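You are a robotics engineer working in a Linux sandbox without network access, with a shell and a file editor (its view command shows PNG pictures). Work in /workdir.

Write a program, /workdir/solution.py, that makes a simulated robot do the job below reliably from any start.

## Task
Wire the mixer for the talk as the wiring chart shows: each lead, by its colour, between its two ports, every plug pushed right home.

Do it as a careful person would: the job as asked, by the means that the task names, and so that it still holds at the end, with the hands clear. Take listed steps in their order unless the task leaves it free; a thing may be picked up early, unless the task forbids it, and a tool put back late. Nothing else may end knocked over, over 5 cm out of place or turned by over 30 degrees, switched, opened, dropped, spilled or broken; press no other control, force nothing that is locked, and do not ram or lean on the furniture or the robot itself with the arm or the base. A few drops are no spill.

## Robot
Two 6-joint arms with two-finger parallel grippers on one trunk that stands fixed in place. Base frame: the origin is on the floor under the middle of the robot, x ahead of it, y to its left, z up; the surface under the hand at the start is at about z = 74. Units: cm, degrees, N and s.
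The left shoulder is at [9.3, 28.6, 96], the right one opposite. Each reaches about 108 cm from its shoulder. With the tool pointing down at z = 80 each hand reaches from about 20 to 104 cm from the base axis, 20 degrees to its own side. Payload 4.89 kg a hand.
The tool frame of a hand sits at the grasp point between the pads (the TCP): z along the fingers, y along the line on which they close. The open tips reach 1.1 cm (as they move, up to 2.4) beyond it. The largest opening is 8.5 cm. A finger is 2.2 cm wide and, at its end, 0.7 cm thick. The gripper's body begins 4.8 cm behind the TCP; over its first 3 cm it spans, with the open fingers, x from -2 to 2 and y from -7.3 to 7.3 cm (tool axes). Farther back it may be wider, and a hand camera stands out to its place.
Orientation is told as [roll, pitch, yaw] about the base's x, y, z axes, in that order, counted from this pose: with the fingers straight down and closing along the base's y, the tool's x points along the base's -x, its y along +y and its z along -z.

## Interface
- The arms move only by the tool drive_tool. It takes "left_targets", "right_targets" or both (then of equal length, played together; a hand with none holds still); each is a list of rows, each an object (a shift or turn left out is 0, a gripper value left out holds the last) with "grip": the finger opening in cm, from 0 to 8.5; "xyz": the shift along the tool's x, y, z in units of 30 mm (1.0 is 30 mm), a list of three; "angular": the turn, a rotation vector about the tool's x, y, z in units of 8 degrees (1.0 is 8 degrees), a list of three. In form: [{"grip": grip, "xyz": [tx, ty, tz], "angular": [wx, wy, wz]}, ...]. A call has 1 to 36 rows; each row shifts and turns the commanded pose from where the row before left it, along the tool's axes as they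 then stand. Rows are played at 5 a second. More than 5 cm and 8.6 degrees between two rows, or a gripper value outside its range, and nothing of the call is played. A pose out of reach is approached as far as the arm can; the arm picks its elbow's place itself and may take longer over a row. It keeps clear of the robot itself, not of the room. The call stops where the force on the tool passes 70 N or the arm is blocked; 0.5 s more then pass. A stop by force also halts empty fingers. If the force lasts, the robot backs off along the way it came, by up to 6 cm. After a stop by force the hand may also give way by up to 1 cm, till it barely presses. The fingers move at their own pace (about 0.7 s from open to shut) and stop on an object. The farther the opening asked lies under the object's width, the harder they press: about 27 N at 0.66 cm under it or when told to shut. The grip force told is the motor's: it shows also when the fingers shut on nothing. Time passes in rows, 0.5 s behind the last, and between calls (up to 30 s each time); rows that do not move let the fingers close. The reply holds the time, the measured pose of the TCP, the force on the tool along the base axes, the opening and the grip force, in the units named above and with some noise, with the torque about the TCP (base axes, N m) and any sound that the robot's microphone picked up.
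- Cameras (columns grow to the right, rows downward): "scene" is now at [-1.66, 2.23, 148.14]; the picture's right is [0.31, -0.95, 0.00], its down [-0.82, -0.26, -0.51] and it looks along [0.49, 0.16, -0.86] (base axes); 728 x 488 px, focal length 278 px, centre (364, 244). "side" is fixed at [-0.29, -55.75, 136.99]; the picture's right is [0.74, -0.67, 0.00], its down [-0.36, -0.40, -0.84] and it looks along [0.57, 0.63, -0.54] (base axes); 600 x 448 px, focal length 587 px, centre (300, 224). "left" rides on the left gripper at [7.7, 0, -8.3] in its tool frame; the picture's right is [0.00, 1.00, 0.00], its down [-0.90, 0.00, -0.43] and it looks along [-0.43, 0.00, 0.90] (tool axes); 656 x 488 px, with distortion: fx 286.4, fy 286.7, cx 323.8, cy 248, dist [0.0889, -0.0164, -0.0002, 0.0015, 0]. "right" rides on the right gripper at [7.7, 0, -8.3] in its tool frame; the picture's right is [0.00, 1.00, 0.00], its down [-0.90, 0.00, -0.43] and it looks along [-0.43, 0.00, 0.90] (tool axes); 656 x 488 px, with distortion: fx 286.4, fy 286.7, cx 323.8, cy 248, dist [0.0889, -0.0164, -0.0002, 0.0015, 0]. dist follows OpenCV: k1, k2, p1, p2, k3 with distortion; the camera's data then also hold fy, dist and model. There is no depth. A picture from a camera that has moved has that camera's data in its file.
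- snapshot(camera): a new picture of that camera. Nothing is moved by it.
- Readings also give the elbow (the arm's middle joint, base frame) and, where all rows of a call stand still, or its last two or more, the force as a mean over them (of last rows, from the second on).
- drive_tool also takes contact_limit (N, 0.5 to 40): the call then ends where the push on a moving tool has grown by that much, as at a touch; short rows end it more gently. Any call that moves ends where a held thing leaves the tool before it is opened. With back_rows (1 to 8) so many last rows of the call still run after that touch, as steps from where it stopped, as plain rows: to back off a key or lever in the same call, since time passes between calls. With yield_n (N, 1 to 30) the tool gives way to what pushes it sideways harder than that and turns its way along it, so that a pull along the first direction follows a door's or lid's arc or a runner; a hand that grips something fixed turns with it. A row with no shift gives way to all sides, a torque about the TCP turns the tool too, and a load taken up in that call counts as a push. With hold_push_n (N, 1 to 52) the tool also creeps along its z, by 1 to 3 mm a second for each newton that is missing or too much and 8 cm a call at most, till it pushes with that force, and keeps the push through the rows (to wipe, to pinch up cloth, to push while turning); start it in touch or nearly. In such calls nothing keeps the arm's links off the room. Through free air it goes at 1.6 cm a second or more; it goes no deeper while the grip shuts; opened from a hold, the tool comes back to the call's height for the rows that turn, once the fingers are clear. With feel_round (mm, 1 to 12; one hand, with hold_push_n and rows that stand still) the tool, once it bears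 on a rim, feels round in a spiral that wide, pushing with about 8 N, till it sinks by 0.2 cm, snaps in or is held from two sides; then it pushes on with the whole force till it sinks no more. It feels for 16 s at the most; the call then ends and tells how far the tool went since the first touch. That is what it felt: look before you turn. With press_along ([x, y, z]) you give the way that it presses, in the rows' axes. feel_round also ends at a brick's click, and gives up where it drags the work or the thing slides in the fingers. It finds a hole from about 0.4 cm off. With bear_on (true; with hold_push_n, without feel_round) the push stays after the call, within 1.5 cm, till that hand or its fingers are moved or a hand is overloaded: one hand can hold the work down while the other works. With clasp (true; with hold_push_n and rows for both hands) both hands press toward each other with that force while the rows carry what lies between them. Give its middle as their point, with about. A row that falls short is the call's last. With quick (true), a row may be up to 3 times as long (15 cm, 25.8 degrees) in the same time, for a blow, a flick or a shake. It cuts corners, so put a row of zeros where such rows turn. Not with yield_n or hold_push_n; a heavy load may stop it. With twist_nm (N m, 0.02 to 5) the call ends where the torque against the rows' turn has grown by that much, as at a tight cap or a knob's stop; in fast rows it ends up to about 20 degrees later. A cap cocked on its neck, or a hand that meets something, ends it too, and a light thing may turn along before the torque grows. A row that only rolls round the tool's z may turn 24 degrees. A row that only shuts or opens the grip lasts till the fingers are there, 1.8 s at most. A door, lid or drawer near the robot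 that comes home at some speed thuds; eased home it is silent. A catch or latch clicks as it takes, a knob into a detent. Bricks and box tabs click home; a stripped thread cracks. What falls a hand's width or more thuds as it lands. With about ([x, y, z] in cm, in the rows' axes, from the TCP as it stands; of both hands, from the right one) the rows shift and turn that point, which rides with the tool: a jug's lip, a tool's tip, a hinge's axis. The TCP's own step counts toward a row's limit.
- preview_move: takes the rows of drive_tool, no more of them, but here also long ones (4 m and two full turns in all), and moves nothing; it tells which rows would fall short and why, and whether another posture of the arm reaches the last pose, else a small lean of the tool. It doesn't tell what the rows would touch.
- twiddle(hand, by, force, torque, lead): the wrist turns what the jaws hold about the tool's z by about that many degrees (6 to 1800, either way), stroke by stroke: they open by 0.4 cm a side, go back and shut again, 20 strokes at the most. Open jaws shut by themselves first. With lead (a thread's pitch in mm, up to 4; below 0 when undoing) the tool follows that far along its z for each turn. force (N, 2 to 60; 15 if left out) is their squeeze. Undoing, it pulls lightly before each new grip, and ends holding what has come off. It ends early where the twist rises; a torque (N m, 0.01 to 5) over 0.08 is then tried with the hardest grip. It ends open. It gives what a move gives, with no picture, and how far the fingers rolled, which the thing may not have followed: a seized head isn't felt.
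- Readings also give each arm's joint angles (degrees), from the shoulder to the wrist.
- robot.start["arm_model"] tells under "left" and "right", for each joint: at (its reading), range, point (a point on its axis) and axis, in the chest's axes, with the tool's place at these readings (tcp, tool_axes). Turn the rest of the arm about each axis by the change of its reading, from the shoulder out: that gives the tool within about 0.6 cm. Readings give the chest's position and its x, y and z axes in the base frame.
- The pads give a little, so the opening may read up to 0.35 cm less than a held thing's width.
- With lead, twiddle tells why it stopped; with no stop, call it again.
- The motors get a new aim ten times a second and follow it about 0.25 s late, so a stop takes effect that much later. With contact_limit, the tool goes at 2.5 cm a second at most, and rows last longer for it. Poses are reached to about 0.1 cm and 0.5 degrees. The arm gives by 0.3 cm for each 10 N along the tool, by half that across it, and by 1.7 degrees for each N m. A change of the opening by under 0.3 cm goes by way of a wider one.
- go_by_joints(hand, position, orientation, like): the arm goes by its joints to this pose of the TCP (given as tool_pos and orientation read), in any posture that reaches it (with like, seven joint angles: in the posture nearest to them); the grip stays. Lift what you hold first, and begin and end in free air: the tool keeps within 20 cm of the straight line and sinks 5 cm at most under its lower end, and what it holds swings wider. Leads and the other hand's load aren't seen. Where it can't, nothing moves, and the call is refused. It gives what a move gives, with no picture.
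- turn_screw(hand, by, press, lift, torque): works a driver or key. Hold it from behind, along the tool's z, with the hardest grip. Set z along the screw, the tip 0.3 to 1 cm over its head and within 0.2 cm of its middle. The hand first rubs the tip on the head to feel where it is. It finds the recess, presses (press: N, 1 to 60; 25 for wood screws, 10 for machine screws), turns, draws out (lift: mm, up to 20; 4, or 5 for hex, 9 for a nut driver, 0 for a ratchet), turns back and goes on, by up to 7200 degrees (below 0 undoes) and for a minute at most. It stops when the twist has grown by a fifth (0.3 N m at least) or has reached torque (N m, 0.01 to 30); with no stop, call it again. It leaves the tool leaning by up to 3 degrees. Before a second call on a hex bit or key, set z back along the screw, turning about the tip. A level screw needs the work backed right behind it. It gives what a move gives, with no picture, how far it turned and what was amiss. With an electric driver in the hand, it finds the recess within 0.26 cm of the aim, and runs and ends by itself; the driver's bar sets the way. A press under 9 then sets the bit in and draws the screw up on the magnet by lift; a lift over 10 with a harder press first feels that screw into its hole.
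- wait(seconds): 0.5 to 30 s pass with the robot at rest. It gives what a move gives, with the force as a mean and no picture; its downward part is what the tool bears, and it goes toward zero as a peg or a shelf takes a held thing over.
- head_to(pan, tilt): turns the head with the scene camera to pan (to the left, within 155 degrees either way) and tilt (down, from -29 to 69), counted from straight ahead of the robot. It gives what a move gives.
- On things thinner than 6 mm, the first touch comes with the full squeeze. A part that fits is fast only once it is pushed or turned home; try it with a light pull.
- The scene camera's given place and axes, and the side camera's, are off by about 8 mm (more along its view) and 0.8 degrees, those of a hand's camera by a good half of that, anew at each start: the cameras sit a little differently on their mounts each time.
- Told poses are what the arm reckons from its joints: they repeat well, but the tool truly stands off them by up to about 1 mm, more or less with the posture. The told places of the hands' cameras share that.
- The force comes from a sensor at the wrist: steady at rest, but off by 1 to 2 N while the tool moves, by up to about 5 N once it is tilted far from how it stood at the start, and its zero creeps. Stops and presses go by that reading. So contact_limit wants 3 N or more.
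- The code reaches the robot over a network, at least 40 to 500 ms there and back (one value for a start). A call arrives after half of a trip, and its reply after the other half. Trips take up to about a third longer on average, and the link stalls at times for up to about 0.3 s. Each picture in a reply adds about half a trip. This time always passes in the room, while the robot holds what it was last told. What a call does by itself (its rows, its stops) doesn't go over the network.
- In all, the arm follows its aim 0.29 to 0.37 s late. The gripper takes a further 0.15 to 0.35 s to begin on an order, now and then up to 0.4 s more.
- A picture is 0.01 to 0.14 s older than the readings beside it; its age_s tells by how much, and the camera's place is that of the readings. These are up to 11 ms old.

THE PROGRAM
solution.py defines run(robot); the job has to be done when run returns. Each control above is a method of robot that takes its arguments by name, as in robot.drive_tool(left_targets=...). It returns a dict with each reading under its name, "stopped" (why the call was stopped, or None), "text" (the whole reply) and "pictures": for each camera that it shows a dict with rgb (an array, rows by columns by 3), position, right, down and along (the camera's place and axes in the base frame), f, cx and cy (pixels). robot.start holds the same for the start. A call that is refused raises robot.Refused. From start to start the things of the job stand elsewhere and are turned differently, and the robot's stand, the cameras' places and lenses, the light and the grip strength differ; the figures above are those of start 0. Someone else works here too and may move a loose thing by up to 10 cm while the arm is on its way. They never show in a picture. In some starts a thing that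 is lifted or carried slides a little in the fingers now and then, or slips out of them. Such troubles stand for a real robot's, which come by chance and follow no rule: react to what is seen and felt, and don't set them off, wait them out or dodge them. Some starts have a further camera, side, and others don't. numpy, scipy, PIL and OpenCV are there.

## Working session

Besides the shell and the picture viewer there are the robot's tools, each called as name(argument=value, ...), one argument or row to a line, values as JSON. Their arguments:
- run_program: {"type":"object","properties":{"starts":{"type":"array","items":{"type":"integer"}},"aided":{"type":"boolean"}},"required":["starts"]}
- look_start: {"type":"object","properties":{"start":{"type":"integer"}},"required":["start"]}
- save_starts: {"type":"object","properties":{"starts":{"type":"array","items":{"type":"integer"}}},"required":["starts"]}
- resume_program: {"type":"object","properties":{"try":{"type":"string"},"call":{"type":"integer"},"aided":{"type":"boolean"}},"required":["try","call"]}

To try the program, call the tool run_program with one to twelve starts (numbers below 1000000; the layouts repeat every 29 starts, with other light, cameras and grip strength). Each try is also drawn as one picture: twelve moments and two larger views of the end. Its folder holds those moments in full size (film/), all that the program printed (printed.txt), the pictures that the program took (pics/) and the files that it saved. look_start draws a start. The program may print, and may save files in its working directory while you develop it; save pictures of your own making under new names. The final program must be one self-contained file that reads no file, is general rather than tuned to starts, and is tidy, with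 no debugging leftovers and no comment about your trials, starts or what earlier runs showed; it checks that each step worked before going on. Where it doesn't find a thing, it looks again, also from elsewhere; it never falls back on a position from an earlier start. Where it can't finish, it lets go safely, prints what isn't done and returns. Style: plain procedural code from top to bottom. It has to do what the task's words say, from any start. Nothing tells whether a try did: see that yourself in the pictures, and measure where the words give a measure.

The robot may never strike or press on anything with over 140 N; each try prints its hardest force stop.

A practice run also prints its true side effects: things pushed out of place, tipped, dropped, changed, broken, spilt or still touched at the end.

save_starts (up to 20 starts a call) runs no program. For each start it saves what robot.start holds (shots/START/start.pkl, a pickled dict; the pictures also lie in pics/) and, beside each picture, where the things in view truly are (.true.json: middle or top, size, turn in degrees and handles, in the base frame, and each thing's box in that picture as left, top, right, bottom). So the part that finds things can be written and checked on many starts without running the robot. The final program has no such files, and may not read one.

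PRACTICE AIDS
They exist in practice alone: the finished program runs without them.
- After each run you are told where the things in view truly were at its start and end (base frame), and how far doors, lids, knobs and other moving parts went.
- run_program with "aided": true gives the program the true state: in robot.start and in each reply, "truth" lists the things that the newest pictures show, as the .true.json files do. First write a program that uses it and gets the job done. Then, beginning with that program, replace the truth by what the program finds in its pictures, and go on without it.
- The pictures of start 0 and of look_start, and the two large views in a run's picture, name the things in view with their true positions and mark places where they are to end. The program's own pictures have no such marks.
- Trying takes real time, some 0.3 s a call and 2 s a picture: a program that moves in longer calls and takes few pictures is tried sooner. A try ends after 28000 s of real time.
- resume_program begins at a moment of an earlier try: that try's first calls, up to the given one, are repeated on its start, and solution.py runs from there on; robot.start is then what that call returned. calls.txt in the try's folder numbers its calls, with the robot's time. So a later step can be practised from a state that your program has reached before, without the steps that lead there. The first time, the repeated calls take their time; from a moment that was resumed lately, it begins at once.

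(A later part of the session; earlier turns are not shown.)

```bash
cd /workdir && wc -l src/*.py && cat src/10_head.py src/15_motion.py
```

```text
  133 src/10_head.py
  197 src/15_motion.py
  232 src/20_ports.py
  183 src/30_plugs.py
  252 src/40_grasp.py
  155 src/45_inhand.py
  116 src/60_main.py
   34 src/90_dev.py
 1302 total
"""Wire the talk desk: five leads, each between its device and its port on the mixer."""
from itertools import product
from types import SimpleNamespace

import cv2
import numpy as np
from scipy import ndimage
from scipy.optimize import least_squares
from scipy.spatial.transform import Rotation

# The wiring chart, in the order of the mixer's ports from left to right. The port of each
# device is ringed in the colour of its lead. Lengths are in cm, angles in degrees.
CHART = {
    'yellow': ('battery pack', 'DC IN'),
    'red': ('host microphone', 'MIC 1'),
    'blue': ('guest microphone', 'MIC 2'),
    'green': ('headphone amplifier', 'PHONES'),
    'white': ('video camera', 'CAMERA'),
}
COLOURS = list(CHART)

# Plugs: a coloured barrel with a metal pin in front and a black boot behind.
RADIUS = {'yellow': 0.55, 'red': 0.7, 'blue': 0.7, 'green': 0.7, 'white': 0.55}
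PIN = {'yellow': 1.0, 'red': 3.0, 'blue': 3.0, 'green': 3.0, 'white': 1.4}
BARREL, BOOT = 3.3, 0.9
CABLE, CABLE_RADIUS = 48.0, 0.22

# Devices as boxes, counted from the table under the (middle) port: from and to along the way
# in, from and to towards the left, and height.
MICROPHONE = [(0, 10, -4, 4, 7.8), (2.3, 7.7, -2.7, 2.7, 21.2)]
CASES = {'yellow': [(0, 10, -3.5, 3.5, 8.6)], 'red': MICROPHONE, 'blue': MICROPHONE,
         'green': [(0, 10, -5, 5, 7.8), (1.5, 9, -4, 4, 9.1)],
         'white': [(0, 10, -6, 6, 8.6), (1.5, 8.5, -11.5, 5, 12.5)],
         'mixer': [(0, 10, -12, 12, 7.8), (1.5, 10, -10, 10, 9.1)]}
PORT_HEIGHT, PORT_PITCH, RING = 4.2, 4.5, 1.11

# Hands.
HANDS = {'left': 1, 'right': -1}
DOWN = np.diag([-1.0, 1.0, -1.0])
UP = np.array([0.0, 0.0, 1.0])
ARM_AXIS, ARM_OFFSET, SHOULDER_HEIGHT = np.array([6.0, 42.0]), 13.3, 96.0
WRIST, WRIST_LINK, CAMERA = 24.2, 10.0, np.array([8.3, 0.0, -10.0])
PARKING, PARKED_SHOULDER = np.array([30.0, 58.0]), np.array([22.6, 32.8])
FINGERTIP, PAD = 2.44, 1.1
TILT, GRASP_AT, SAG = 15.0, -0.2, 0.14
SKIM, CLEAN = 2 * CABLE_RADIUS, 0.12
WIDE = 8.5

# Where the pin feels for a hole, to the left of it and above it as it was seen.
PROBES = [(0.0, 0.0), (0.0, 0.22), (0.0, -0.22), (0.2, 0.1), (-0.2, 0.1), (0.2, -0.12), (-0.2, -0.12),
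          (0.0, 0.44), (0.0, -0.44)]


class Trouble(Exception):
    """A step did not work out."""


class Barred(Trouble):
    """The fingers can't get at a plug."""


class Caught(Trouble):
    """A lead does not follow its plug."""


# ---------------------------------------------------------------- geometry and cameras

def ahead(yaw):
    return np.array([np.cos(np.radians(yaw)), np.sin(np.radians(yaw)), 0.0])


def beside(yaw):
    return ahead(yaw + 90.0)


def other(hand):
    return 'left' if hand == 'right' else 'right'


def wrap(angle):
    return (angle + 180.0) % 360.0 - 180.0


def tool_axes(yaw, tilt=0.0, roll=0.0):
    """Axes of a hand that heads along yaw, with its fingers tilted forward and rolled about that heading."""
    return Rotation.from_euler('yxz', [-tilt, roll, yaw], degrees=True).as_matrix() @ DOWN


def mounted(picture, mount):
    """The picture with its camera's pose corrected by a shift and a turn in the camera's own axes."""
    told = np.array([picture['right'], picture['down'], picture['along']], float)
    return dict(picture, eye=np.array(picture['position'], float) + mount[:3] @ told,
                axes=Rotation.from_rotvec(mount[3:]).as_matrix().T @ told)


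def project(view, points):
    q = (np.asarray(points, float) - view['eye']) @ view['axes'].T
    depth = np.maximum(q[..., 2], 0.01)
    x, y = q[..., 0] / depth, q[..., 1] / depth
    k1, k2, p1, p2, k3 = view['dist']
    r2 = np.minimum(x * x + y * y, 3.0)
    gain = 1 + r2 * (k1 + r2 * (k2 + r2 * k3))
    u = x * gain + 2 * p1 * x * y + p2 * (r2 + 2 * x * x)
    v = y * gain + 2 * p2 * x * y + p1 * (r2 + 2 * y * y)
    return np.stack([view['cx'] + view['f'] * u, view['cy'] + view['fy'] * v], -1)


def rays(view, pixels):
    """Directions in which pixels look."""
    lens = np.array([[view['f'], 0, view['cx']], [0, view['fy'], view['cy']], [0, 0, 1]], float)
    flat = cv2.undistortPoints(np.reshape(pixels, (-1, 1, 2)), lens, np.array(view['dist'], float))[:, 0]
    return np.c_[flat, np.ones(len(flat))] @ view['axes']


def on_level(view, pixel, z):
    line = rays(view, pixel)[0]
    return view['eye'] + line * (z - view['eye'][2]) / line[2]


def lookup(image, pixels):
    """Values of an image at fractional pixels, zero outside it."""
    grid = np.clip(pixels, -9, 9999).astype(np.float32).reshape(-1, pixels.shape[-2], 2)
    values = cv2.remap(image, grid[..., 0], grid[..., 1], cv2.INTER_LINEAR)
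    return values.reshape(pixels.shape[:-1] + image.shape[2:])


def sample(view, points, image=None):
    return lookup(view['image'] if image is None else image, project(view, points))


def level_grid(x_range, y_range, z, step):
    x, y = np.meshgrid(np.arange(*x_range, step), np.arange(*y_range, step), indexing='ij')
    return np.stack([x, y, np.full_like(x, z)], -1)


# ---------------------------------------------------------------- moving the hands
# A stance is the place of a hand's grasp point followed by its heading, tilt and roll.

def bearing(hand, place):
    """The way in which an arm points when its hand is over a place."""
    x, y = place[0] - ARM_AXIS[0], HANDS[hand] * place[1] - ARM_AXIS[1]
    return HANDS[hand] * np.degrees(np.arctan2(y, x) + np.arcsin(min(ARM_OFFSET / np.hypot(x, y), 1.0)))


def at(hand, place, yaw=0.0, tilt=TILT, roll=0.0):
    """A stance whose heading is counted within the range of that hand's wrist."""
    middle = bearing(hand, place)
    return np.r_[place, middle + wrap(yaw - middle), tilt, roll]


def stance(desk, hand):
    turn = Rotation.from_euler('xyz', desk.reading[hand + '_orientation'], degrees=True)
    pitch, roll, yaw = turn.as_euler('yxz', degrees=True)
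    return at(hand, desk.reading[hand + '_tool_pos'], yaw, -pitch, roll)


def shifted(start, shift):
    return start + np.r_[shift, 0.0, 0.0, 0.0]


def steps(route, length, angle=7.0):
    """A route of stances, cut into steps no longer and no wider than given."""
    path = [route[0]]
    for start, goal in zip(route, route[1:]):
        count = max(np.linalg.norm(goal[:3] - start[:3]) / length, np.linalg.norm(goal[3:] - start[3:]) / angle)
        path.extend(np.linspace(start, goal, int(np.ceil(count)) + 1)[1:])
    return path


def rows_along(path):
    rows = []
    for start, goal in zip(path, path[1:]):
        axes = tool_axes(*start[3:])
        turn = Rotation.from_matrix(axes.T @ tool_axes(*goal[3:])).as_rotvec(degrees=True)
        rows.append({'xyz': ((goal[:3] - start[:3]) @ axes / 3).tolist(), 'angular': (turn / 8).tolist()})
    return rows


def drive(desk, hand, rows, **options):
    """Play rows with one hand, as many calls as that takes; tells why it stopped, if it did."""
    for first in range(0, len(rows), 36):
        desk.reading = desk.robot.drive_tool(**{hand + '_targets': rows[first:first + 36]}, **options)
        if desk.reading['stopped']:
            break
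    return desk.reading['stopped']


def move(desk, hand, *route, step=4.0, **options):
    return drive(desk, hand, rows_along(steps([stance(desk, hand), *route], step)), **options)


def set_grip(desk, hand, opening):
    drive(desk, hand, [{'grip': opening}, {}])
    return desk.reading[hand + '_gripper_width']


def force(desk, hand):
    return np.array(desk.reading[hand + '_ft_force'], float)


def hand_outline(opening):
    """Points on the outside of a gripper and its camera, in the tool's axes."""
    half, knuckle = opening / 2, 6.15 + 0.18 * opening
    z = np.array([-10.5, -7.8, -6.8, -2.2, 1.7, 1.8, FINGERTIP])
    x = np.array([3.0, 1.9, 1.9, 1.9, PAD, PAD, PAD])
    y = np.array([3.75, knuckle, knuckle, half + 2.8, half + 1.25, half + 0.7, half + 0.7])
    points = [(a * np.interp(level, z, x), b * np.interp(level, z, y), level)
              for level in np.r_[z, np.arange(-10, 2, 0.6)] for a in (-1, 0, 1) for b in (-1, 0, 1) if a or b]
    points += [(3.9 * np.cos(angle), 3.9 * np.sin(angle), level)
               for angle in np.arange(12) * np.pi / 6 for level in np.arange(-22, -10, 1.9)]
    points += [(a, b, level) for a in (6.5, 9.9) for b in (-1.6, 1.6) for level in (-12, -8)]
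    points += [(-5.6, b, level) for b in (-2, 0, 2) for level in (-12.2, -8.6)]
    return np.array(points)


def solids(desk):
    """The devices and the seated plugs, each as a port and a box in that port's axes."""
    boxes = [(port, (back, right, 0.0, front, left, height))
             for name, port in desk.ports.items() for back, front, right, left, height in CASES[name]]
    for colour, device in desk.seated:
        side = slot(colour) if device == 'mixer' else 0.0
        boxes.append((desk.ports[device],
                      (-BARREL - BOOT, side - 0.7, PORT_HEIGHT - 0.7, 0.0, side + 0.7, PORT_HEIGHT + 0.7)))
    return boxes


def room_around(desk, points):
    """How far points lie from the nearest device or seated plug; below zero inside one."""
    room = np.full(points.shape[:-1], np.inf)
    for port, box in solids(desk):
        local = (points - port.centre + PORT_HEIGHT * UP) @ np.transpose([ahead(port.yaw), beside(port.yaw), UP])
        outside = np.maximum(box[:3] - local, local - box[3:])
        room = np.minimum(room, np.linalg.norm(np.maximum(outside, 0), axis=-1) + np.minimum(outside.max(-1), 0))
    return room


def clearance(desk, route, opening, load=()):
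    """The least room that a gripper has along a route; load adds points that it holds, in the tool's axes."""
    outline = np.vstack([hand_outline(opening), *load])
    points = [step[:3] + outline @ tool_axes(*step[3:]).T for step in steps(route, 1.0)]
    return room_around(desk, np.array(points)).min()


def within_reach(hand, route):
    """Whether an arm can follow a route without stretching out, folding up, overturning or meeting the parked one."""
    for step in steps(route, 3.0):
        axes = tool_axes(*step[3:])
        fingers = axes[:, 2]
        wrist = step[:3] - WRIST * fingers
        parts = np.array([step[:3], step[:3] + axes @ CAMERA, wrist])[:, :2] * [1, -HANDS[hand]]
        if min(np.linalg.norm(parts - PARKED_SHOULDER, axis=1).min(), np.linalg.norm(parts - PARKING, axis=1).min() - 4) < 12.5:
            return False
        way = bearing(hand, wrist)
        outward = (wrist[:2] - ARM_AXIS * [1, HANDS[hand]]) @ ahead(way)[:2]
        lean = np.arctan2(fingers @ ahead(way), -fingers[2])
        span = np.hypot(outward - WRIST_LINK * np.cos(lean), wrist[2] - SHOULDER_HEIGHT - WRIST_LINK * np.sin(lean))
        folded = 15.4 if np.linalg.norm(step[:2] - ARM_AXIS * [1, HANDS[hand]]) > 30.0 else 18.0
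        if not folded < span < 79.0 or outward < 12.0 or abs(step[3] - way) > 165.0:
            return False
    return True


def free_stance(desk, hand, goal, opening, room=1.5):
    """The stance nearest to goal, further back or higher up, that is in reach and clear of the devices."""
    shifts = [np.array([-back, 0.0, up]) for back in range(-8, 12) for up in range(0, 22, 2)]
    for shift in sorted(shifts, key=np.linalg.norm):
        place = shifted(goal, shift)
        if within_reach(hand, [place]) and clearance(desk, [place], opening) > room:
            return place
    return None


def find_route(desk, hand, start, goal, opening, height, load=()):
    """A way between two stances that crosses the table at this height at least and keeps off the devices."""
    ends = min(clearance(desk, [start], opening, load), clearance(desk, [goal], opening, load))
    for rise, back, out in sorted(product((0, 6, 12, 22), (0, 4, 9, -5, -12), (0, 3)), key=lambda way: way[0] + abs(way[1]) + way[2]):
        route = [start, goal]
        route[1:1] = [shifted(end, max(desk.table + height + rise - end[2], 0.0) * UP - shift * ahead(0))
                      for end, shift in ((start, out), (start, out + back), (goal, out + back), (goal, out))]
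        if (within_reach(hand, route[1:]) and clearance(desk, route[2:4], opening, load) > min(ends, 1.5) + 0.5
                and clearance(desk, route, opening, load) > min(ends, 1.5) - 0.15):
            return route
    return None


def travel(desk, hand, goal, opening=None):
    """Take an empty hand to a stance above the table, after parking the other one."""
    if desk.hand not in (None, hand):
        park(desk)
    desk.hand = hand
    width = max(desk.reading[hand + '_gripper_width'], opening or 0.0)
    route = find_route(desk, hand, stance(desk, hand), goal, width, 11.0)
    if route is None:
        raise Trouble(f'the {hand} hand has no way to {goal[:3].round().tolist()}')
    rows = rows_along(steps(route, 4.5)) or [{}]
    if opening is not None:
        rows[len(rows) // 2]['grip'] = opening
    if drive(desk, hand, rows) or np.linalg.norm(stance(desk, hand)[:3] - goal[:3]) > 2.0:
        raise Trouble(f'the {hand} hand did not get to {goal[:3].round().tolist()}')


def lift_clear(desk, back=0.0):
    """Lift the working hand off the table; where a taut lead clings to its fingers, slacken that and lift again."""
    hand, start = desk.hand, stance(desk, desk.hand)
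    opening = desk.reading[hand + '_gripper_width']
    for forward, aside in ((0, 0), (4, 0), (3, 6), (3, -6), (7, 0), (-4, 0)):
        low = shifted(start, [forward - back, aside, 3.0])
        top = free_stance(desk, hand, shifted(low, max(desk.table + 17 - low[2], 0) * UP), opening, 0.5)
        if forward and (top is None or clearance(desk, [stance(desk, hand), low], opening) < 0.3):
            continue
        stopped = move(desk, hand, low, shifted(low, 3 * UP), shifted(low, 6 * UP) if top is None else top, step=2.0, contact_limit=4.0)
        if not stopped:
            return
        note('clings', forward, aside, stance(desk, hand), force(desk, hand))
        if opening < 5.0 and clearance(desk, [stance(desk, hand)], 5.0) > 0.5:
            opening = set_grip(desk, hand, 5.1)


def park(desk):
    """Take the working hand out to its side."""
    hand = desk.hand
    travel(desk, hand, at(hand, np.r_[PARKING * [1, HANDS[hand]], desk.table + 31], tilt=0.0))
    desk.hand = None


def look(desk, hand):
    """A new picture of a hand's camera."""
    picture = desk.robot.snapshot(camera=hand)['pictures'][hand]
    image = cv2.GaussianBlur(picture['rgb'].astype(np.float32), (0, 0), 0.7)
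    return mounted(dict(picture, image=image), desk.mounts[hand])
```

```bash
cd /workdir && cat src/40_grasp.py
```

```text
# ---------------------------------------------------------------- picking up and laying down

def grip_opening(plug):
    return 2 * plug.radius + 0.7


def grasp_stance(desk, hand, plug, flip=0.0, tilt=TILT, roll=0.0, along=GRASP_AT):
    """The stance with the fingertips on the table and the pads on either side of a lying plug."""
    axes = tool_axes(plug.yaw + flip, tilt, roll)
    tips = [(x, y * (grip_opening(plug) / 2 + 0.7), FINGERTIP) for x in (-PAD, PAD) for y in (-1, 1)]
    drop = -min(tips @ axes[2]) - plug.radius
    axis_point = np.r_[plug.centre[:2], desk.table + plug.radius] + along * ahead(plug.yaw)
    return at(hand, axis_point + axes[:, 2] * drop / axes[2, 2], plug.yaw + flip, tilt, roll)


def holding(desk, hand, plug, grasp):
    """How a lying plug sits in a hand at that stance: the middle of its barrel and its axis, in the tool's axes."""
    axes = tool_axes(*grasp[3:])
    centre = np.r_[plug.centre[:2], desk.table + plug.radius]
    return SimpleNamespace(hand=hand, plug=plug, colour=plug.colour, centre=(centre - grasp[:3]) @ axes * [1, 0, 1],
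                           axis=ahead(plug.yaw) @ axes, turn=wrap(grasp[3] - plug.yaw), lean=grasp[4:])


def stance_for(hold, centre, yaw):
    """The stance that puts the barrel of a held plug at centre, pointing along yaw."""
    axes = tool_axes(yaw + hold.turn, *hold.lean)
    return at(hold.hand, centre - axes @ hold.centre, yaw + hold.turn, *hold.lean)


def plug_outline(hold):
    return [hold.centre + np.outer(np.linspace(-BARREL / 2, BARREL / 2 + PIN[hold.colour], 6), hold.axis)]


def can_take(desk, hand, grasp, plug, room=0.25):
    """Whether a hand can come straight down to a grasp, and leave it."""
    route = [shifted(grasp, 9 * UP), grasp]
    return within_reach(hand, route) and clearance(desk, route, grip_opening(plug) + 0.3) > room


def can_get_to(desk, hand, grasp):
    return find_route(desk, hand, stance(desk, hand), shifted(grasp, 9 * UP), WIDE, 11.0) is not None


def can_plug(desk, hand, colour, device):
    centre, yaw = socket(desk, colour, device)
    return all(within_reach(hand, [at(hand, centre - back * ahead(yaw) + height * UP, yaw)])
               for back, height in ((1, 2), (7, 2), (7, 13)))


def pad_clutter(table, plug, along):
    """How much of other leads lies where the fingers would come down."""
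    return clutter(table, plug, along - PAD - 0.3, along + PAD + 0.1, plug.radius + 0.25, grip_opening(plug) / 2 + 0.8)


def lies_clean(table, plug):
    """Whether a plug lies flat and has room for the fingers: no other lead is under, over or next to it."""
    crossing = clutter(table, plug, -BARREL / 2 - BOOT, BARREL / 2, plug.radius + 0.25, plug.radius + 0.6)
    return crossing < CLEAN and pad_clutter(table, plug, GRASP_AT) < CLEAN


def any_grasps(desk, table, plug):
    """The grasps that will do for shifting a plug, the best first."""
    ways = []
    for along in (GRASP_AT, 0.6, -1.0, 1.3, -1.5):
        mess = pad_clutter(table, plug, along)
        for hand, flip, roll in product(HANDS, (0, 180), (0, 5, -5, 10, -10, 15, -15, 19, -19)):
            rise = (SKIM if mess > CLEAN else 0.0) + (grip_opening(plug) / 2 + 0.7) * abs(np.sin(np.radians(roll)))
            cost = 4 * min(mess, 0.5) + 2 * mess + 2 * abs(along - GRASP_AT) + (roll / 9) ** 2 + flip / 180 + (hand != desk.hand)
            if rise < plug.radius - 0.1:
                ways.append((cost, hand, flip, roll, along, mess))
    for cost, hand, flip, roll, along, mess in sorted(ways):
        grasp = grasp_stance(desk, hand, plug, flip, 0.0, roll, along)
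        if can_take(desk, hand, grasp, plug) and can_get_to(desk, hand, grasp):
            yield hand, grasp, mess > CLEAN


def touch_down(desk, hand, goal):
    """Lower a hand onto the table at goal, or onto whatever lies there; tells how far above goal that is."""
    near = shifted(goal, 1.6 * UP)
    if stance(desk, hand)[2] < near[2] or not move(desk, hand, near, step=0.5, contact_limit=5.0):
        move(desk, hand, shifted(goal, 1.3 * UP), shifted(goal, -0.4 * UP), step=0.13, contact_limit=3.0)
    return stance(desk, hand)[2] - goal[2]


def held(desk, hold):
    return abs(desk.reading[hold.hand + '_gripper_width'] - 2 * hold.plug.radius) < 0.22


def pick_up(desk, hand, plug, grasp, crowded=False):
    """Shut the fingers lightly on a lying plug and lift it a little; gives how it is held."""
    travel(desk, hand, shifted(grasp, 9 * UP), grip_opening(plug))
    move(desk, hand, shifted(grasp, 4.5 * UP))
    desk.maps = {}
    above = touch_down(desk, hand, grasp) - desk.touch[hand]
    if abs(above) < 0.15 and abs(grasp[5]) < 1.0:
        desk.touch[hand] += above / 2
    # Among other leads the fingertips pass just over their cables, which would wedge under them.
    gap = max(above + 0.06, SKIM if crowded or above > 0.15 else -1.0)
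    if gap > plug.radius - 0.04:
        note('above', above)
        raise Barred(f'the fingers came down on something at the {plug.colour} plug')
    move(desk, hand, shifted(stance(desk, hand), (gap - above) * UP))
    for opening in (2 * plug.radius + 0.25, 2 * plug.radius - 0.3):
        width = set_grip(desk, hand, opening)
    desk.hold = hold = holding(desk, hand, plug, stance(desk, hand))
    note('pick', plug.colour, hand, grasp, 'above', above, 'gap', gap, 'width', width, 'F', force(desk, hand), desk.reading[hand + '_grasp_force'], 'hold', hold.centre)
    if held(desk, hold):
        move(desk, hand, shifted(stance(desk, hand), 0.45 * UP), step=0.25, contact_limit=5.0)
    if not held(desk, hold):
        raise Barred(f'the fingers did not shut on the {plug.colour} lead alone')
    return hold


def carry(desk, hold, goal, height=8.0):
    """Take a held plug to a stance without straining its lead."""
    hand = hold.hand
    route = find_route(desk, hand, stance(desk, hand), goal, 2 * hold.plug.radius, height, plug_outline(hold))
    if route is None:
        raise Trouble(f'found no way for the {hold.colour} plug')
    guide(desk, hold, *route[1:])


def guide(desk, hold, *route, step=2.0):
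    """Move a held plug along a route, stopping where it pulls or touches."""
    stopped = move(desk, hold.hand, *route, step=step, contact_limit=5.0)
    if stopped:
        note('stopped', stopped, stance(desk, hold.hand), force(desk, hold.hand))
    if not held(desk, hold):
        raise Trouble(f'the {hold.colour} plug slipped out of the fingers')
    if stopped or np.linalg.norm(stance(desk, hold.hand)[:3] - route[-1][:3]) > 1.5:
        raise Caught(f'the {hold.colour} lead is caught')


def lay_down(desk, hold, spot):
    """Put a held plug on the table and let go of it."""
    goal = stance_for(hold, np.r_[spot.centre[:2], desk.table + hold.plug.radius], spot.yaw)
    carry(desk, hold, shifted(goal, 3 * UP), 6.0)
    touch_down(desk, hold.hand, goal)
    let_go(desk)


def let_go(desk):
    """Open the working hand and lift it clear."""
    hand = desk.hand
    move(desk, hand, shifted(stance(desk, hand), 0.1 * UP))
    set_grip(desk, hand, min(max(desk.reading[hand + '_gripper_width'] + 1.0, 2.2), WIDE))
    desk.hold = None
    lift_clear(desk)


def free_spot(desk, table, plug, hold, device):
    """A place and heading near a plug where it would lie clean, and from where a hand could plug it in."""
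    spots = [(np.hypot(x, y) + abs(turn) / 12 + 0.5 * max(-x, 0), x, y, turn)
             for x, y, turn in product(np.arange(-12, 12.1, 1.5), np.arange(-15, 15.1, 1.5), (0, 25, -25, 60, -60, 100, -100))]
    anchors = [socket(desk, *end)[0] - 6 * ahead(0) for end in desk.seated if end[0] == plug.colour]
    best = (np.inf, None)
    for cost, x, y, turn in sorted(spots):
        if cost > best[0]:
            break
        spot = lying(plug.colour, plug.centre + x * ahead(plug.yaw) + y * beside(plug.yaw), plug.yaw + turn)
        if any(np.linalg.norm(spot.centre - 3 * ahead(spot.yaw) - anchor) > CABLE - 4 for anchor in anchors):
            continue
        cost += 6 * clutter(table, spot, -3.5, 2.5, 0.0, 2.4) + 2 * clutter(table, spot, 2.5, 5.0, 0.0, 1.0)
        if cost < best[0] and can_take(desk, hold.hand, stance_for(hold, spot.centre, spot.yaw), plug, 1.0) and any(
                can_plug(desk, hand, plug.colour, device) and
                can_take(desk, hand, grasp_stance(desk, hand, spot), plug, 1.5) for hand in HANDS):
            best = (cost, spot)
    return best[1]


def shift_plug(desk, table, plug, device):
    """Move a plug that lies badly to where it can be taken properly; gives that spot, or None."""
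    for (hand, grasp, crowded), _ in zip(any_grasps(desk, table, plug), range(8)):
        spot = free_spot(desk, table, plug, holding(desk, hand, plug, grasp), device)
        if spot:
            note('shift', plug.colour, plug.centre, plug.yaw, 'to', spot.centre, spot.yaw)
            hold = pick_up(desk, hand, plug, grasp, crowded)
            back_out(desk, table, plug, hold)
            lay_down(desk, hold, spot)
            return spot
    return None


def drag_plug(desk, plug):
    """Draw a plug that the fingers can't get at into the open by its cable."""
    second, table = (look_down(desk, desk.hand, np.r_[plug.centre + [forward, aside, 23.0], 0.0, 0.0, 0.0], 0.1, CABLE_RADIUS)
                     for forward, aside in ((-9.0, 5.0), (1.0, -2.0)))
    for piece in cable_pieces(table, second, plug) if table and second else []:
        way = (piece.centre - plug.centre) / np.linalg.norm(piece.centre - plug.centre) - 0.8 * ahead(0)
        way *= 10.0 / max(np.linalg.norm(way), 0.8)
        for hand, flip in product((desk.hand, other(desk.hand)), (0, 180)):
            grasp = grasp_stance(desk, hand, piece, flip, 0.0, 0.0, 0.0)
            route = [shifted(grasp, 1.5 * UP), shifted(grasp, 1.5 * UP + way)]
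            if can_take(desk, hand, grasp, piece) and within_reach(hand, route) and clearance(desk, route, 1.5) > 0.2:
                note('drag', plug.colour, piece.centre, piece.yaw, piece.score, way)
                pick_up(desk, hand, piece, grasp)
                move(desk, hand, *route, step=1.0, contact_limit=5.0)
                return let_go(desk)
    raise Trouble(f'the {plug.colour} plug and its cable lie out of reach of the fingers')


def back_out(desk, table, plug, hold):
    """Draw a plug that was just taken out from under any lead that crosses its pin."""
    tip = BARREL / 2 + PIN[plug.colour]
    if clutter(table, plug, BARREL / 2 + 0.3, tip + 0.2, 0.45, 0.9) > CLEAN:
        start = stance(desk, hold.hand)
        goal = shifted(start, -(PIN[plug.colour] + 0.8) * ahead(plug.yaw))
        if clearance(desk, [start, goal], 2 * plug.radius) > 0.2:
            move(desk, hold.hand, goal, step=0.5, contact_limit=5.0)


def take_plug(desk, plug, device):
    """Get a plug into the hand that will plug it in, level and pointing the way the hand does."""
    colour = plug.colour
    for attempt in range(4):
        middle = (plug.centre[1] + socket(desk, colour, device)[0][1]) / 2
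        hands = [hand for hand in sorted(HANDS, key=lambda hand: -HANDS[hand] * middle) if can_plug(desk, hand, colour, device)]
        if not hands:
            raise Trouble(f'no hand reaches the port of the {colour} plug')
        plug, table = inspect_plug(desk, hands[0], plug)
        note('inspect', colour, plug.centre, plug.yaw, plug.score, 'clean', lies_clean(table, plug), pad_clutter(table, plug, GRASP_AT))
        for hand in hands:
            grasp = grasp_stance(desk, hand, plug)
            clean = lies_clean(table, plug) or attempt > 1 and pad_clutter(table, plug, GRASP_AT) < CLEAN
            if clean and can_take(desk, hand, grasp, plug) and can_get_to(desk, hand, grasp):
                hold = pick_up(desk, hand, plug, grasp)
                set_grip(desk, hand, 0.0)
                back_out(desk, table, plug, hold)
                return hold
        plug = shift_plug(desk, table, plug, device)
        if plug is None:
            break
    raise Barred(f'the {colour} plug does not lie where it can be taken')


def empty_hand(desk, device, caught):
    """After a step that failed: lay down what the working hand holds, where it lay before if it is caught, and lift the hand."""
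    hold, desk.maps = desk.hold, {}
    if hold and held(desk, hold):
        here = stance(desk, hold.hand)
        below = lying(hold.colour, np.r_[here[0] - 4, here[1], desk.table], here[3] - hold.turn)
        spot = None if caught else free_spot(desk, table_map(desk, look(desk, hold.hand), 0.12), below, hold, device)
        try:
            return lay_down(desk, hold, spot or hold.plug)
        except Trouble:
            here = stance(desk, hold.hand)
            touch_down(desk, hold.hand, shifted(here, (desk.table + FINGERTIP - here[2]) * UP))
    if desk.hand and stance(desk, desk.hand)[2] < desk.table + 18:
        let_go(desk)
    desk.hold = None
```

```bash
cd /workdir && cat src/45_inhand.py src/60_main.py src/90_dev.py tmp/run3.py build.sh
```

```text
# ---------------------------------------------------------------- plugging in

def arc_points(hand_at, centre, axis, along, radius, angles):
    """Points on the upper side of a circle round a held plug's axis, in the base frame."""
    axes = tool_axes(*hand_at[3:])
    side = np.array([0.0, 1.0, 0.0])
    ring = np.outer(np.cos(angles), np.cross(axis, side)) + np.outer(np.sin(angles), side)
    return hand_at[:3] + (centre[..., None, :] + along * axis + radius * ring) @ axes.T


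def pitched(axis, angle):
    """A held plug's axis with its tip raised by an angle."""
    return Rotation.from_rotvec([0.0, -angle, 0.0], degrees=True).apply(axis)


def measure_hold(desk, hold, view):
    """How a held plug has moved: along itself, across and along the fingers, and its pitch; None if it is unclear."""
    hand_at, rgb, radius = stance(desk, hold.hand), view['image'], hold.plug.radius
    shade = rgb[..., 2] - 0.7 * rgb[..., 0] if hold.colour == 'white' else tint(rgb, hold.colour)
    shade = np.maximum(shade, 0) / (rgb.max(-1) + 25)
    along, across = np.meshgrid(np.arange(-1.3, 1.3, 0.02), np.arange(-0.3, 0.3, 0.02))
    centres = hold.centre + along[..., None] * hold.axis + across[..., None] * [0.0, 1.0, 0.0]
    angles = np.linspace(-1.3, 1.3, 15)
    marks = ((BARREL / 2 - 0.05, radius - 0.02, 1), (-BARREL / 2, 0.58 * radius, -1))
    seen, clear = [], []
    for end, size, sign in marks:
        inner, outer = (sample(view, arc_points(hand_at, centres, hold.axis, end + gap, size + gap, angles), shade)
                        for gap in (-0.09, 0.09))
        edge = cv2.GaussianBlur(np.sqrt(np.maximum(sign * (inner - outer), 0)).mean(-1), (0, 0), 1.5) ** 2
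        best = centres[np.unravel_index(edge.argmax(), edge.shape)]
        seen.append(project(view, arc_points(hand_at, best, hold.axis, end, size, [0.0]))[0])
        clear.append(edge.max())

    def misses(change):
        centre, axis = hold.centre + change[0] * hold.axis + [0.0, change[1], change[2]], pitched(hold.axis, change[3])
        model = [project(view, arc_points(hand_at, centre, axis, end, size, [0.0]))[0] for end, size, _ in marks]
        return np.r_[np.ravel(np.subtract(model, seen)) / 0.7, change / [0.2, 0.2, 0.2, 3.0]]

    change = least_squares(misses, np.zeros(4)).x
    note('inhand', hold.colour, hold.hand, 'raw', -misses(np.zeros(4))[:4] * 0.7, 'clear', np.array(clear), 'change', change)
    return change if min(clear) > 0.07 else None


def plug_stance(desk, hold, device, gap, offset=(0.0, 0.0)):
    """The stance with a held plug's barrel that far in front of its port, and offset to the left and upward."""
    centre, yaw = socket(desk, hold.colour, device)
    centre = np.r_[centre[:2], desk.table + PORT_HEIGHT + SAG + offset[1]] + offset[0] * beside(yaw)
    return stance_for(hold, centre - (BARREL / 2 + gap) * ahead(yaw), yaw)


def sight_port(desk, hold, device):
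    """Carry a plug to above its port, and measure the port anew."""
    for side in (2.25, -2.25, 6.75, -6.75):
        carry(desk, hold, plug_stance(desk, hold, device, 4.85, (side, 11.0)))
        moved = update_port(desk, hold.hand, look(desk, hold.hand), hold.colour, device)
        if moved is not None and moved < 1.5:
            return
    raise Trouble(f'the port of the {hold.colour} plug is not to be seen')


def line_up(desk, hold, device):
    """Hold a plug in front of its port, and allow for how it has moved in the fingers; gives that hold."""
    guide(desk, hold, plug_stance(desk, hold, device, 4.85, (0.0, 3.0)), plug_stance(desk, hold, device, 4.2))
    change = measure_hold(desk, hold, look(desk, hold.hand))
    if change is None:
        return hold
    along, across, sunk, pitch = change - np.clip(change, [0, 0, -0.07, -1.2], [0, 0, 0.07, 1.2])
    hold = SimpleNamespace(**dict(vars(hold), centre=hold.centre + along * hold.axis + [0.0, across, sunk],
                                  axis=pitched(hold.axis, pitch), lean=hold.lean - [pitch, 0.0]))
    if not -8 < pitch < 6 or max(abs(along), abs(sunk)) > 0.6:
        raise Trouble(f'the {hold.colour} plug sits askew in the fingers')
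    return hold


def feel(desk, hold, lever):
    """The force on a hand, and the torque in N cm about a point that rides with it."""
    arm = tool_axes(*stance(desk, hold.hand)[3:]) @ lever
    torque = 100 * np.array(desk.reading[hold.hand + '_wrist_torque']) - np.cross(arm, force(desk, hold.hand))
    return np.array([force(desk, hold.hand), torque])


def nudge(desk, hold, shift, turn=np.zeros(3), lever=np.zeros(3)):
    """Shift a hand's aim a little and turn it about a point; tells whether something was heard to snap."""
    axes = tool_axes(*stance(desk, hold.hand)[3:])
    shift = shift - np.cross(np.radians(turn), axes @ lever)
    drive(desk, hold.hand, [{'xyz': (shift @ axes / 3).tolist(), 'angular': (turn @ axes / 8).tolist()}])
    return 'snap' in desk.reading['text']


def push_home(desk, hold, device, offset):
    """Push a plug into its port step by step, giving way to all sides; tells how it ended and how deep it went."""
    hand, pin, yaw = hold.hand, PIN[hold.colour], desk.ports[device].yaw
    axes = np.array([ahead(yaw), beside(yaw), UP])
    home = plug_stance(desk, hold, device, 0.0, offset)
    tip, lever = (hold.centre + (BARREL / 2 + part * pin) * hold.axis for part in (1.0, 0.6))

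    def tip_error():
        now = stance(desk, hand)
        return axes @ (now[:3] + tool_axes(*now[3:]) @ tip - home[:3] - tool_axes(*home[3:]) @ tip)

    guide(desk, hold, shifted(home, -(pin + 0.45) * axes[0]), step=0.5)
    drive(desk, hand, [{}, {}])
    rest = feel(desk, hold, lever)
    line, result = [], 'stuck'
    for _ in range(50):
        depth, aside = tip_error()[0], tip_error()[1:]
        (pull, sideways, down), twist = (feel(desk, hold, lever) - rest) @ axes.T
        line.append(f"{depth:.2f}:{-pull:.0f}({sideways:.0f},{down:.0f})" + (f'[{aside[0]:.2f},{aside[1]:.2f}]' if depth < 0.3 - pin else f'[{twist[1]:.0f}]' if abs(twist[1]) > 12 else ''))
        if -pull > (6.0 if depth < 0.4 - pin else 9.0 if depth < -1.5 else 28.0) or depth > 1.6 or not held(desk, hold):
            result = 'missed' if depth < max(0.4 - pin, -1.5) else 'stuck'
            break
        step, turn = 0.3 if 0.5 - pin < depth < -1.4 else 0.17, np.zeros(3)
        if depth < 0.15 - pin and -pull < 1.5:
            give = -0.7 * aside
        else:
            # Bearing down on the socket keeps a light device from sliding away while the plug passes the catch.
            wanted = np.interp(depth, [-1.3, -0.5, 0.2, 0.6], [2.0, 7.0, 7.0, 13.0]) if -pull > 4.0 and depth > 0.4 - pin else 1.0
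            give = np.array([0.012 * sideways, 0.02 * (down - wanted)])
            step *= 0.3 if wanted - down > 3.0 else 1.0
            turn[1:] = 0.07 * (twist - np.clip(twist, -10, 10))[1:] * (abs(stance(desk, hand) - home)[[4, 3]] < 6)
        if nudge(desk, hold, np.r_[step, np.clip(give, -0.09, 0.09)] @ axes, turn @ axes, lever):
            nudge(desk, hold, 0.12 * axes[0])
            depth, result = tip_error()[0] - 0.1, 'home'
            line.append(f'{depth:.2f} SNAP {-(feel(desk, hold, lever) - rest)[0] @ axes[0]:.0f}')
            break
    note(hold.colour, device, offset, result, ' '.join(line), 'turned', (stance(desk, hand) - home)[3:])
    for _ in range(5):
        load = axes @ (feel(desk, hold, lever) - rest)[0]
        if np.linalg.norm(load) > 3.0 and result != 'missed':
            nudge(desk, hold, np.clip(load * [0.014, 0.012, 0.02], -0.2, 0.2) @ axes)
    return result, depth


def plug_in(desk, hold, device):
    """Seat a held plug in its port, feeling round for the hole if it misses, and let go of it."""
    hand, colour = hold.hand, hold.colour
    sight_port(desk, hold, device)
    for count, offset in enumerate(PROBES):
        if count % 3 == 0:
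            aimed = line_up(desk, hold, device)
        result, depth = push_home(desk, aimed, device, offset)
        way = ahead(desk.ports[device].yaw)
        if result == 'home':
            desk.ports[device].centre = desk.ports[device].centre + max(depth - 0.1, 0.0) * way
            desk.seated.add((colour, device))
            set_grip(desk, hand, 2 * RADIUS[colour] + 1.2)
            desk.hold = None
            return lift_clear(desk, 0.6)
        if result == 'stuck':
            move(desk, hand, shifted(stance(desk, hand), -(depth + PIN[colour] + 0.8) * way), step=0.4)
            break
        nudge(desk, hold, -(depth + PIN[colour] + 0.6) * way)
    raise Trouble(f'the {colour} plug did not go home')


# ---------------------------------------------------------------- the job

def survey(desk):
    """Lift the hands, find the devices and fit the hands' cameras."""
    for hand in HANDS:
        start = stance(desk, hand)
        move(desk, hand, shifted(start, max(desk.table + 33 - start[2], 0) * UP))
        desk.hand = hand
        park(desk)
    views, fitted = find_devices(desk), []
    for hand in ('right', 'left'):
        fitted += calibrate(desk, hand, views[hand] + tour_ports(desk, hand))
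    for colour in COLOURS:
        port = desk.ports[colour]
        port.yaw = face_heading(facing(fitted, port), port.centre, colour)
    note({name: (port.centre[:2].round(2).tolist(), round(float(port.yaw), 1)) for name, port in desk.ports.items()})


def offside(desk, point):
    """How far to the left of the mixer a point lies."""
    return point[1] - desk.ports['mixer'].centre[1]


def plug_for(desk, colour, device):
    """The loose plug of a lead for one of its ports: for the device, the one on the device's side."""
    side = np.sign(offside(desk, desk.ports[colour].centre)) * (-1 if device == 'mixer' else 1)
    return max(search_plugs(desk, colour), key=lambda plug: side * plug.centre[1])


def draw_out(desk, hold):
    """Draw a lead outward by its held plug until its other end is out from under the leads that are done."""
    mixer = desk.ports['mixer'].centre
    side = np.sign(offside(desk, desk.ports[hold.colour].centre))
    places = sorted(mixer[0] - np.arange(10.0, 27.0, 2.0), key=lambda x: abs(x - hold.plug.centre[0] + 3.0))
    for out, x in product((63, 59, 55), places):
        goal = stance_for(hold, np.r_[x, mixer[1] + side * out, desk.table + 16], 90.0 * side)
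        route = find_route(desk, hold.hand, stance(desk, hold.hand), goal, 1.4, 14.0, plug_outline(hold))
        if route and clearance(desk, [goal], 1.4) > 1.5:
            stopped = move(desk, hold.hand, *route[1:], step=2.0, contact_limit=5.0)
            note('drawn out', goal, stopped, stance(desk, hold.hand))
            break
    desk.drawn.add(hold.colour)


def connect(desk, colour, device):
    """Put one end of a lead into its port, trying anew where a step fails."""
    barred = False
    for _ in range(6):
        try:
            if barred:
                drag_plug(desk, plug_for(desk, colour, device))
            barred = False
            hold = take_plug(desk, plug_for(desk, colour, device), device)
            loops = {lead for lead, end in desk.seated if end == 'mixer'}
            if loops and device != 'mixer' and colour not in loops | desk.drawn:
                draw_out(desk, hold)
            return plug_in(desk, hold, device)
        except (Trouble, desk.robot.Refused) as trouble:
            print(f'{colour} lead: {trouble}')
            note('TROUBLE', colour, device, trouble)
            barred = isinstance(trouble, (Barred, Caught)) and not barred
            empty_hand(desk, device, isinstance(trouble, Caught))


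def wire_side(desk, side):
    """Connect the devices on one side of the mixer."""
    leads = [colour for colour in COLOURS if side * offside(desk, desk.ports[colour].centre) > 0]

    def nearness(colour):
        try:
            return plug_for(desk, colour, colour).centre[0]
        except Trouble:
            return 0.0

    # Plugs that lie near the devices go first, before a seated plug bars the way to them.
    for colour in sorted((colour for colour in leads if (colour, colour) not in desk.seated), key=nearness, reverse=True):
        connect(desk, colour, colour)
    for colour in sorted(leads, key=lambda colour: -side * slot(colour)):
        if (colour, 'mixer') not in desk.seated:
            connect(desk, colour, 'mixer')


def check_ports(desk):
    """Look at the ports that are thought to be done; one that shows no plug of its colour is to be done again."""
    along, across = np.meshgrid(np.arange(-5.5, 1.5, 0.1), np.arange(-2.0, 2.0, 0.1))
    tables = []
    for colour, device in sorted(desk.seated, key=lambda end: socket(desk, *end)[0][1]):
        centre, yaw = socket(desk, colour, device)
        points = centre + along[..., None] * ahead(yaw) + across[..., None] * beside(yaw)

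        def plugged():
            return any(cv2.blur(on_map(table, table.shares[colour], points), (24, 9)).max() > 0.75 for table in tables if table)

        for back, aside in ((8, 8), (3, 0), (12, -6)):
            if not plugged():
                goal = np.r_[centre[0] - back, centre[1] + aside, desk.table + 28, 0.0, 0.0, 0.0]
                tables.append(look_down(desk, desk.hand or 'right', goal, 0.12, PORT_HEIGHT))
        note('check', colour, device, plugged(), len(tables))
        if not plugged():
            desk.seated.remove((colour, device))


def undone(desk):
    return [(colour, device) for colour in COLOURS for device in (colour, 'mixer') if (colour, device) not in desk.seated]


def job(desk):
    for _ in range(3):
        for side in (1, -1):
            wire_side(desk, side)
        check_ports(desk)
        if not undone(desk):
            break
    park(desk)


# ---- dev only
import pickle as _pickle, time as _time
_LOG = []
_DESK = []
def _fmt(a):
    if isinstance(a, (np.ndarray, float, np.floating)): return str(np.round(a, 2).tolist())
    return str(a)
def note(*a):
    t = _DESK[0].reading.get('clock', 0) if _DESK else 0
    with open('notes.txt', 'a') as f: f.write(f'[{t:.0f}s #{_N[0]}] ' + ' '.join(_fmt(x) for x in a) + '\n')
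_N = [0]
class _Spy:
    def __init__(self, robot): self._r = robot
    def __getattr__(self, k):
        v = getattr(self._r, k)
        if k in ('drive_tool', 'snapshot', 'wait', 'preview_move', 'head_to', 'go_by_joints'):
            def f(*a, **kw):
                r = v(*a, **kw); _N[0] += 1
                if k == 'snapshot':
                    cam = kw['camera']; d = _DESK[0]
                    _LOG.append(dict(n=_N[0], cam=cam, pic={q: w for q, w in r['pictures'][cam].items() if q != 'rgb'}, truth=r.get('truth'), mount=d.mounts.get(cam), table=d.table,
                                     ports={q: (w.centre.copy(), w.yaw) for q, w in d.ports.items() if w}, seated=set(d.seated), reading={q: w for q, w in d.reading.items() if q not in ('pictures', 'arm_model', 'truth')}))
                    _pickle.dump(_LOG, open('log.pkl', 'wb'))
                else:
                    with open('replies.txt', 'a') as fh: fh.write(f'#{_N[0]} {k} ' + str({q: (w if 'targets' not in q else len(w)) for q, w in kw.items()}) + ' ' + r['text'].replace('\n', ' | ') + '\n')
                return r
            return f
        return v
def new_desk(robot):
    desk = SimpleNamespace(robot=_Spy(robot), reading=robot.start, hand=None, table=74.0, ports={}, seated=set(), drawn=set(), touch={hand: -0.03 for hand in HANDS}, port_levels={}, maps={}, hold=None, mounts={hand: np.zeros(6) for hand in HANDS})
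    _DESK.append(desk)
    return desk


def run(robot):
    desk = new_desk(robot)
    survey(desk)
    job(desk)
    print('seated', len(desk.seated))
#!/bin/bash
# build.sh [extra file]: dev build
cd /workdir; cat src/[1-8]*.py src/90_dev.py $1 > solution.py; python3 -m py_compile solution.py && wc -l solution.py
```

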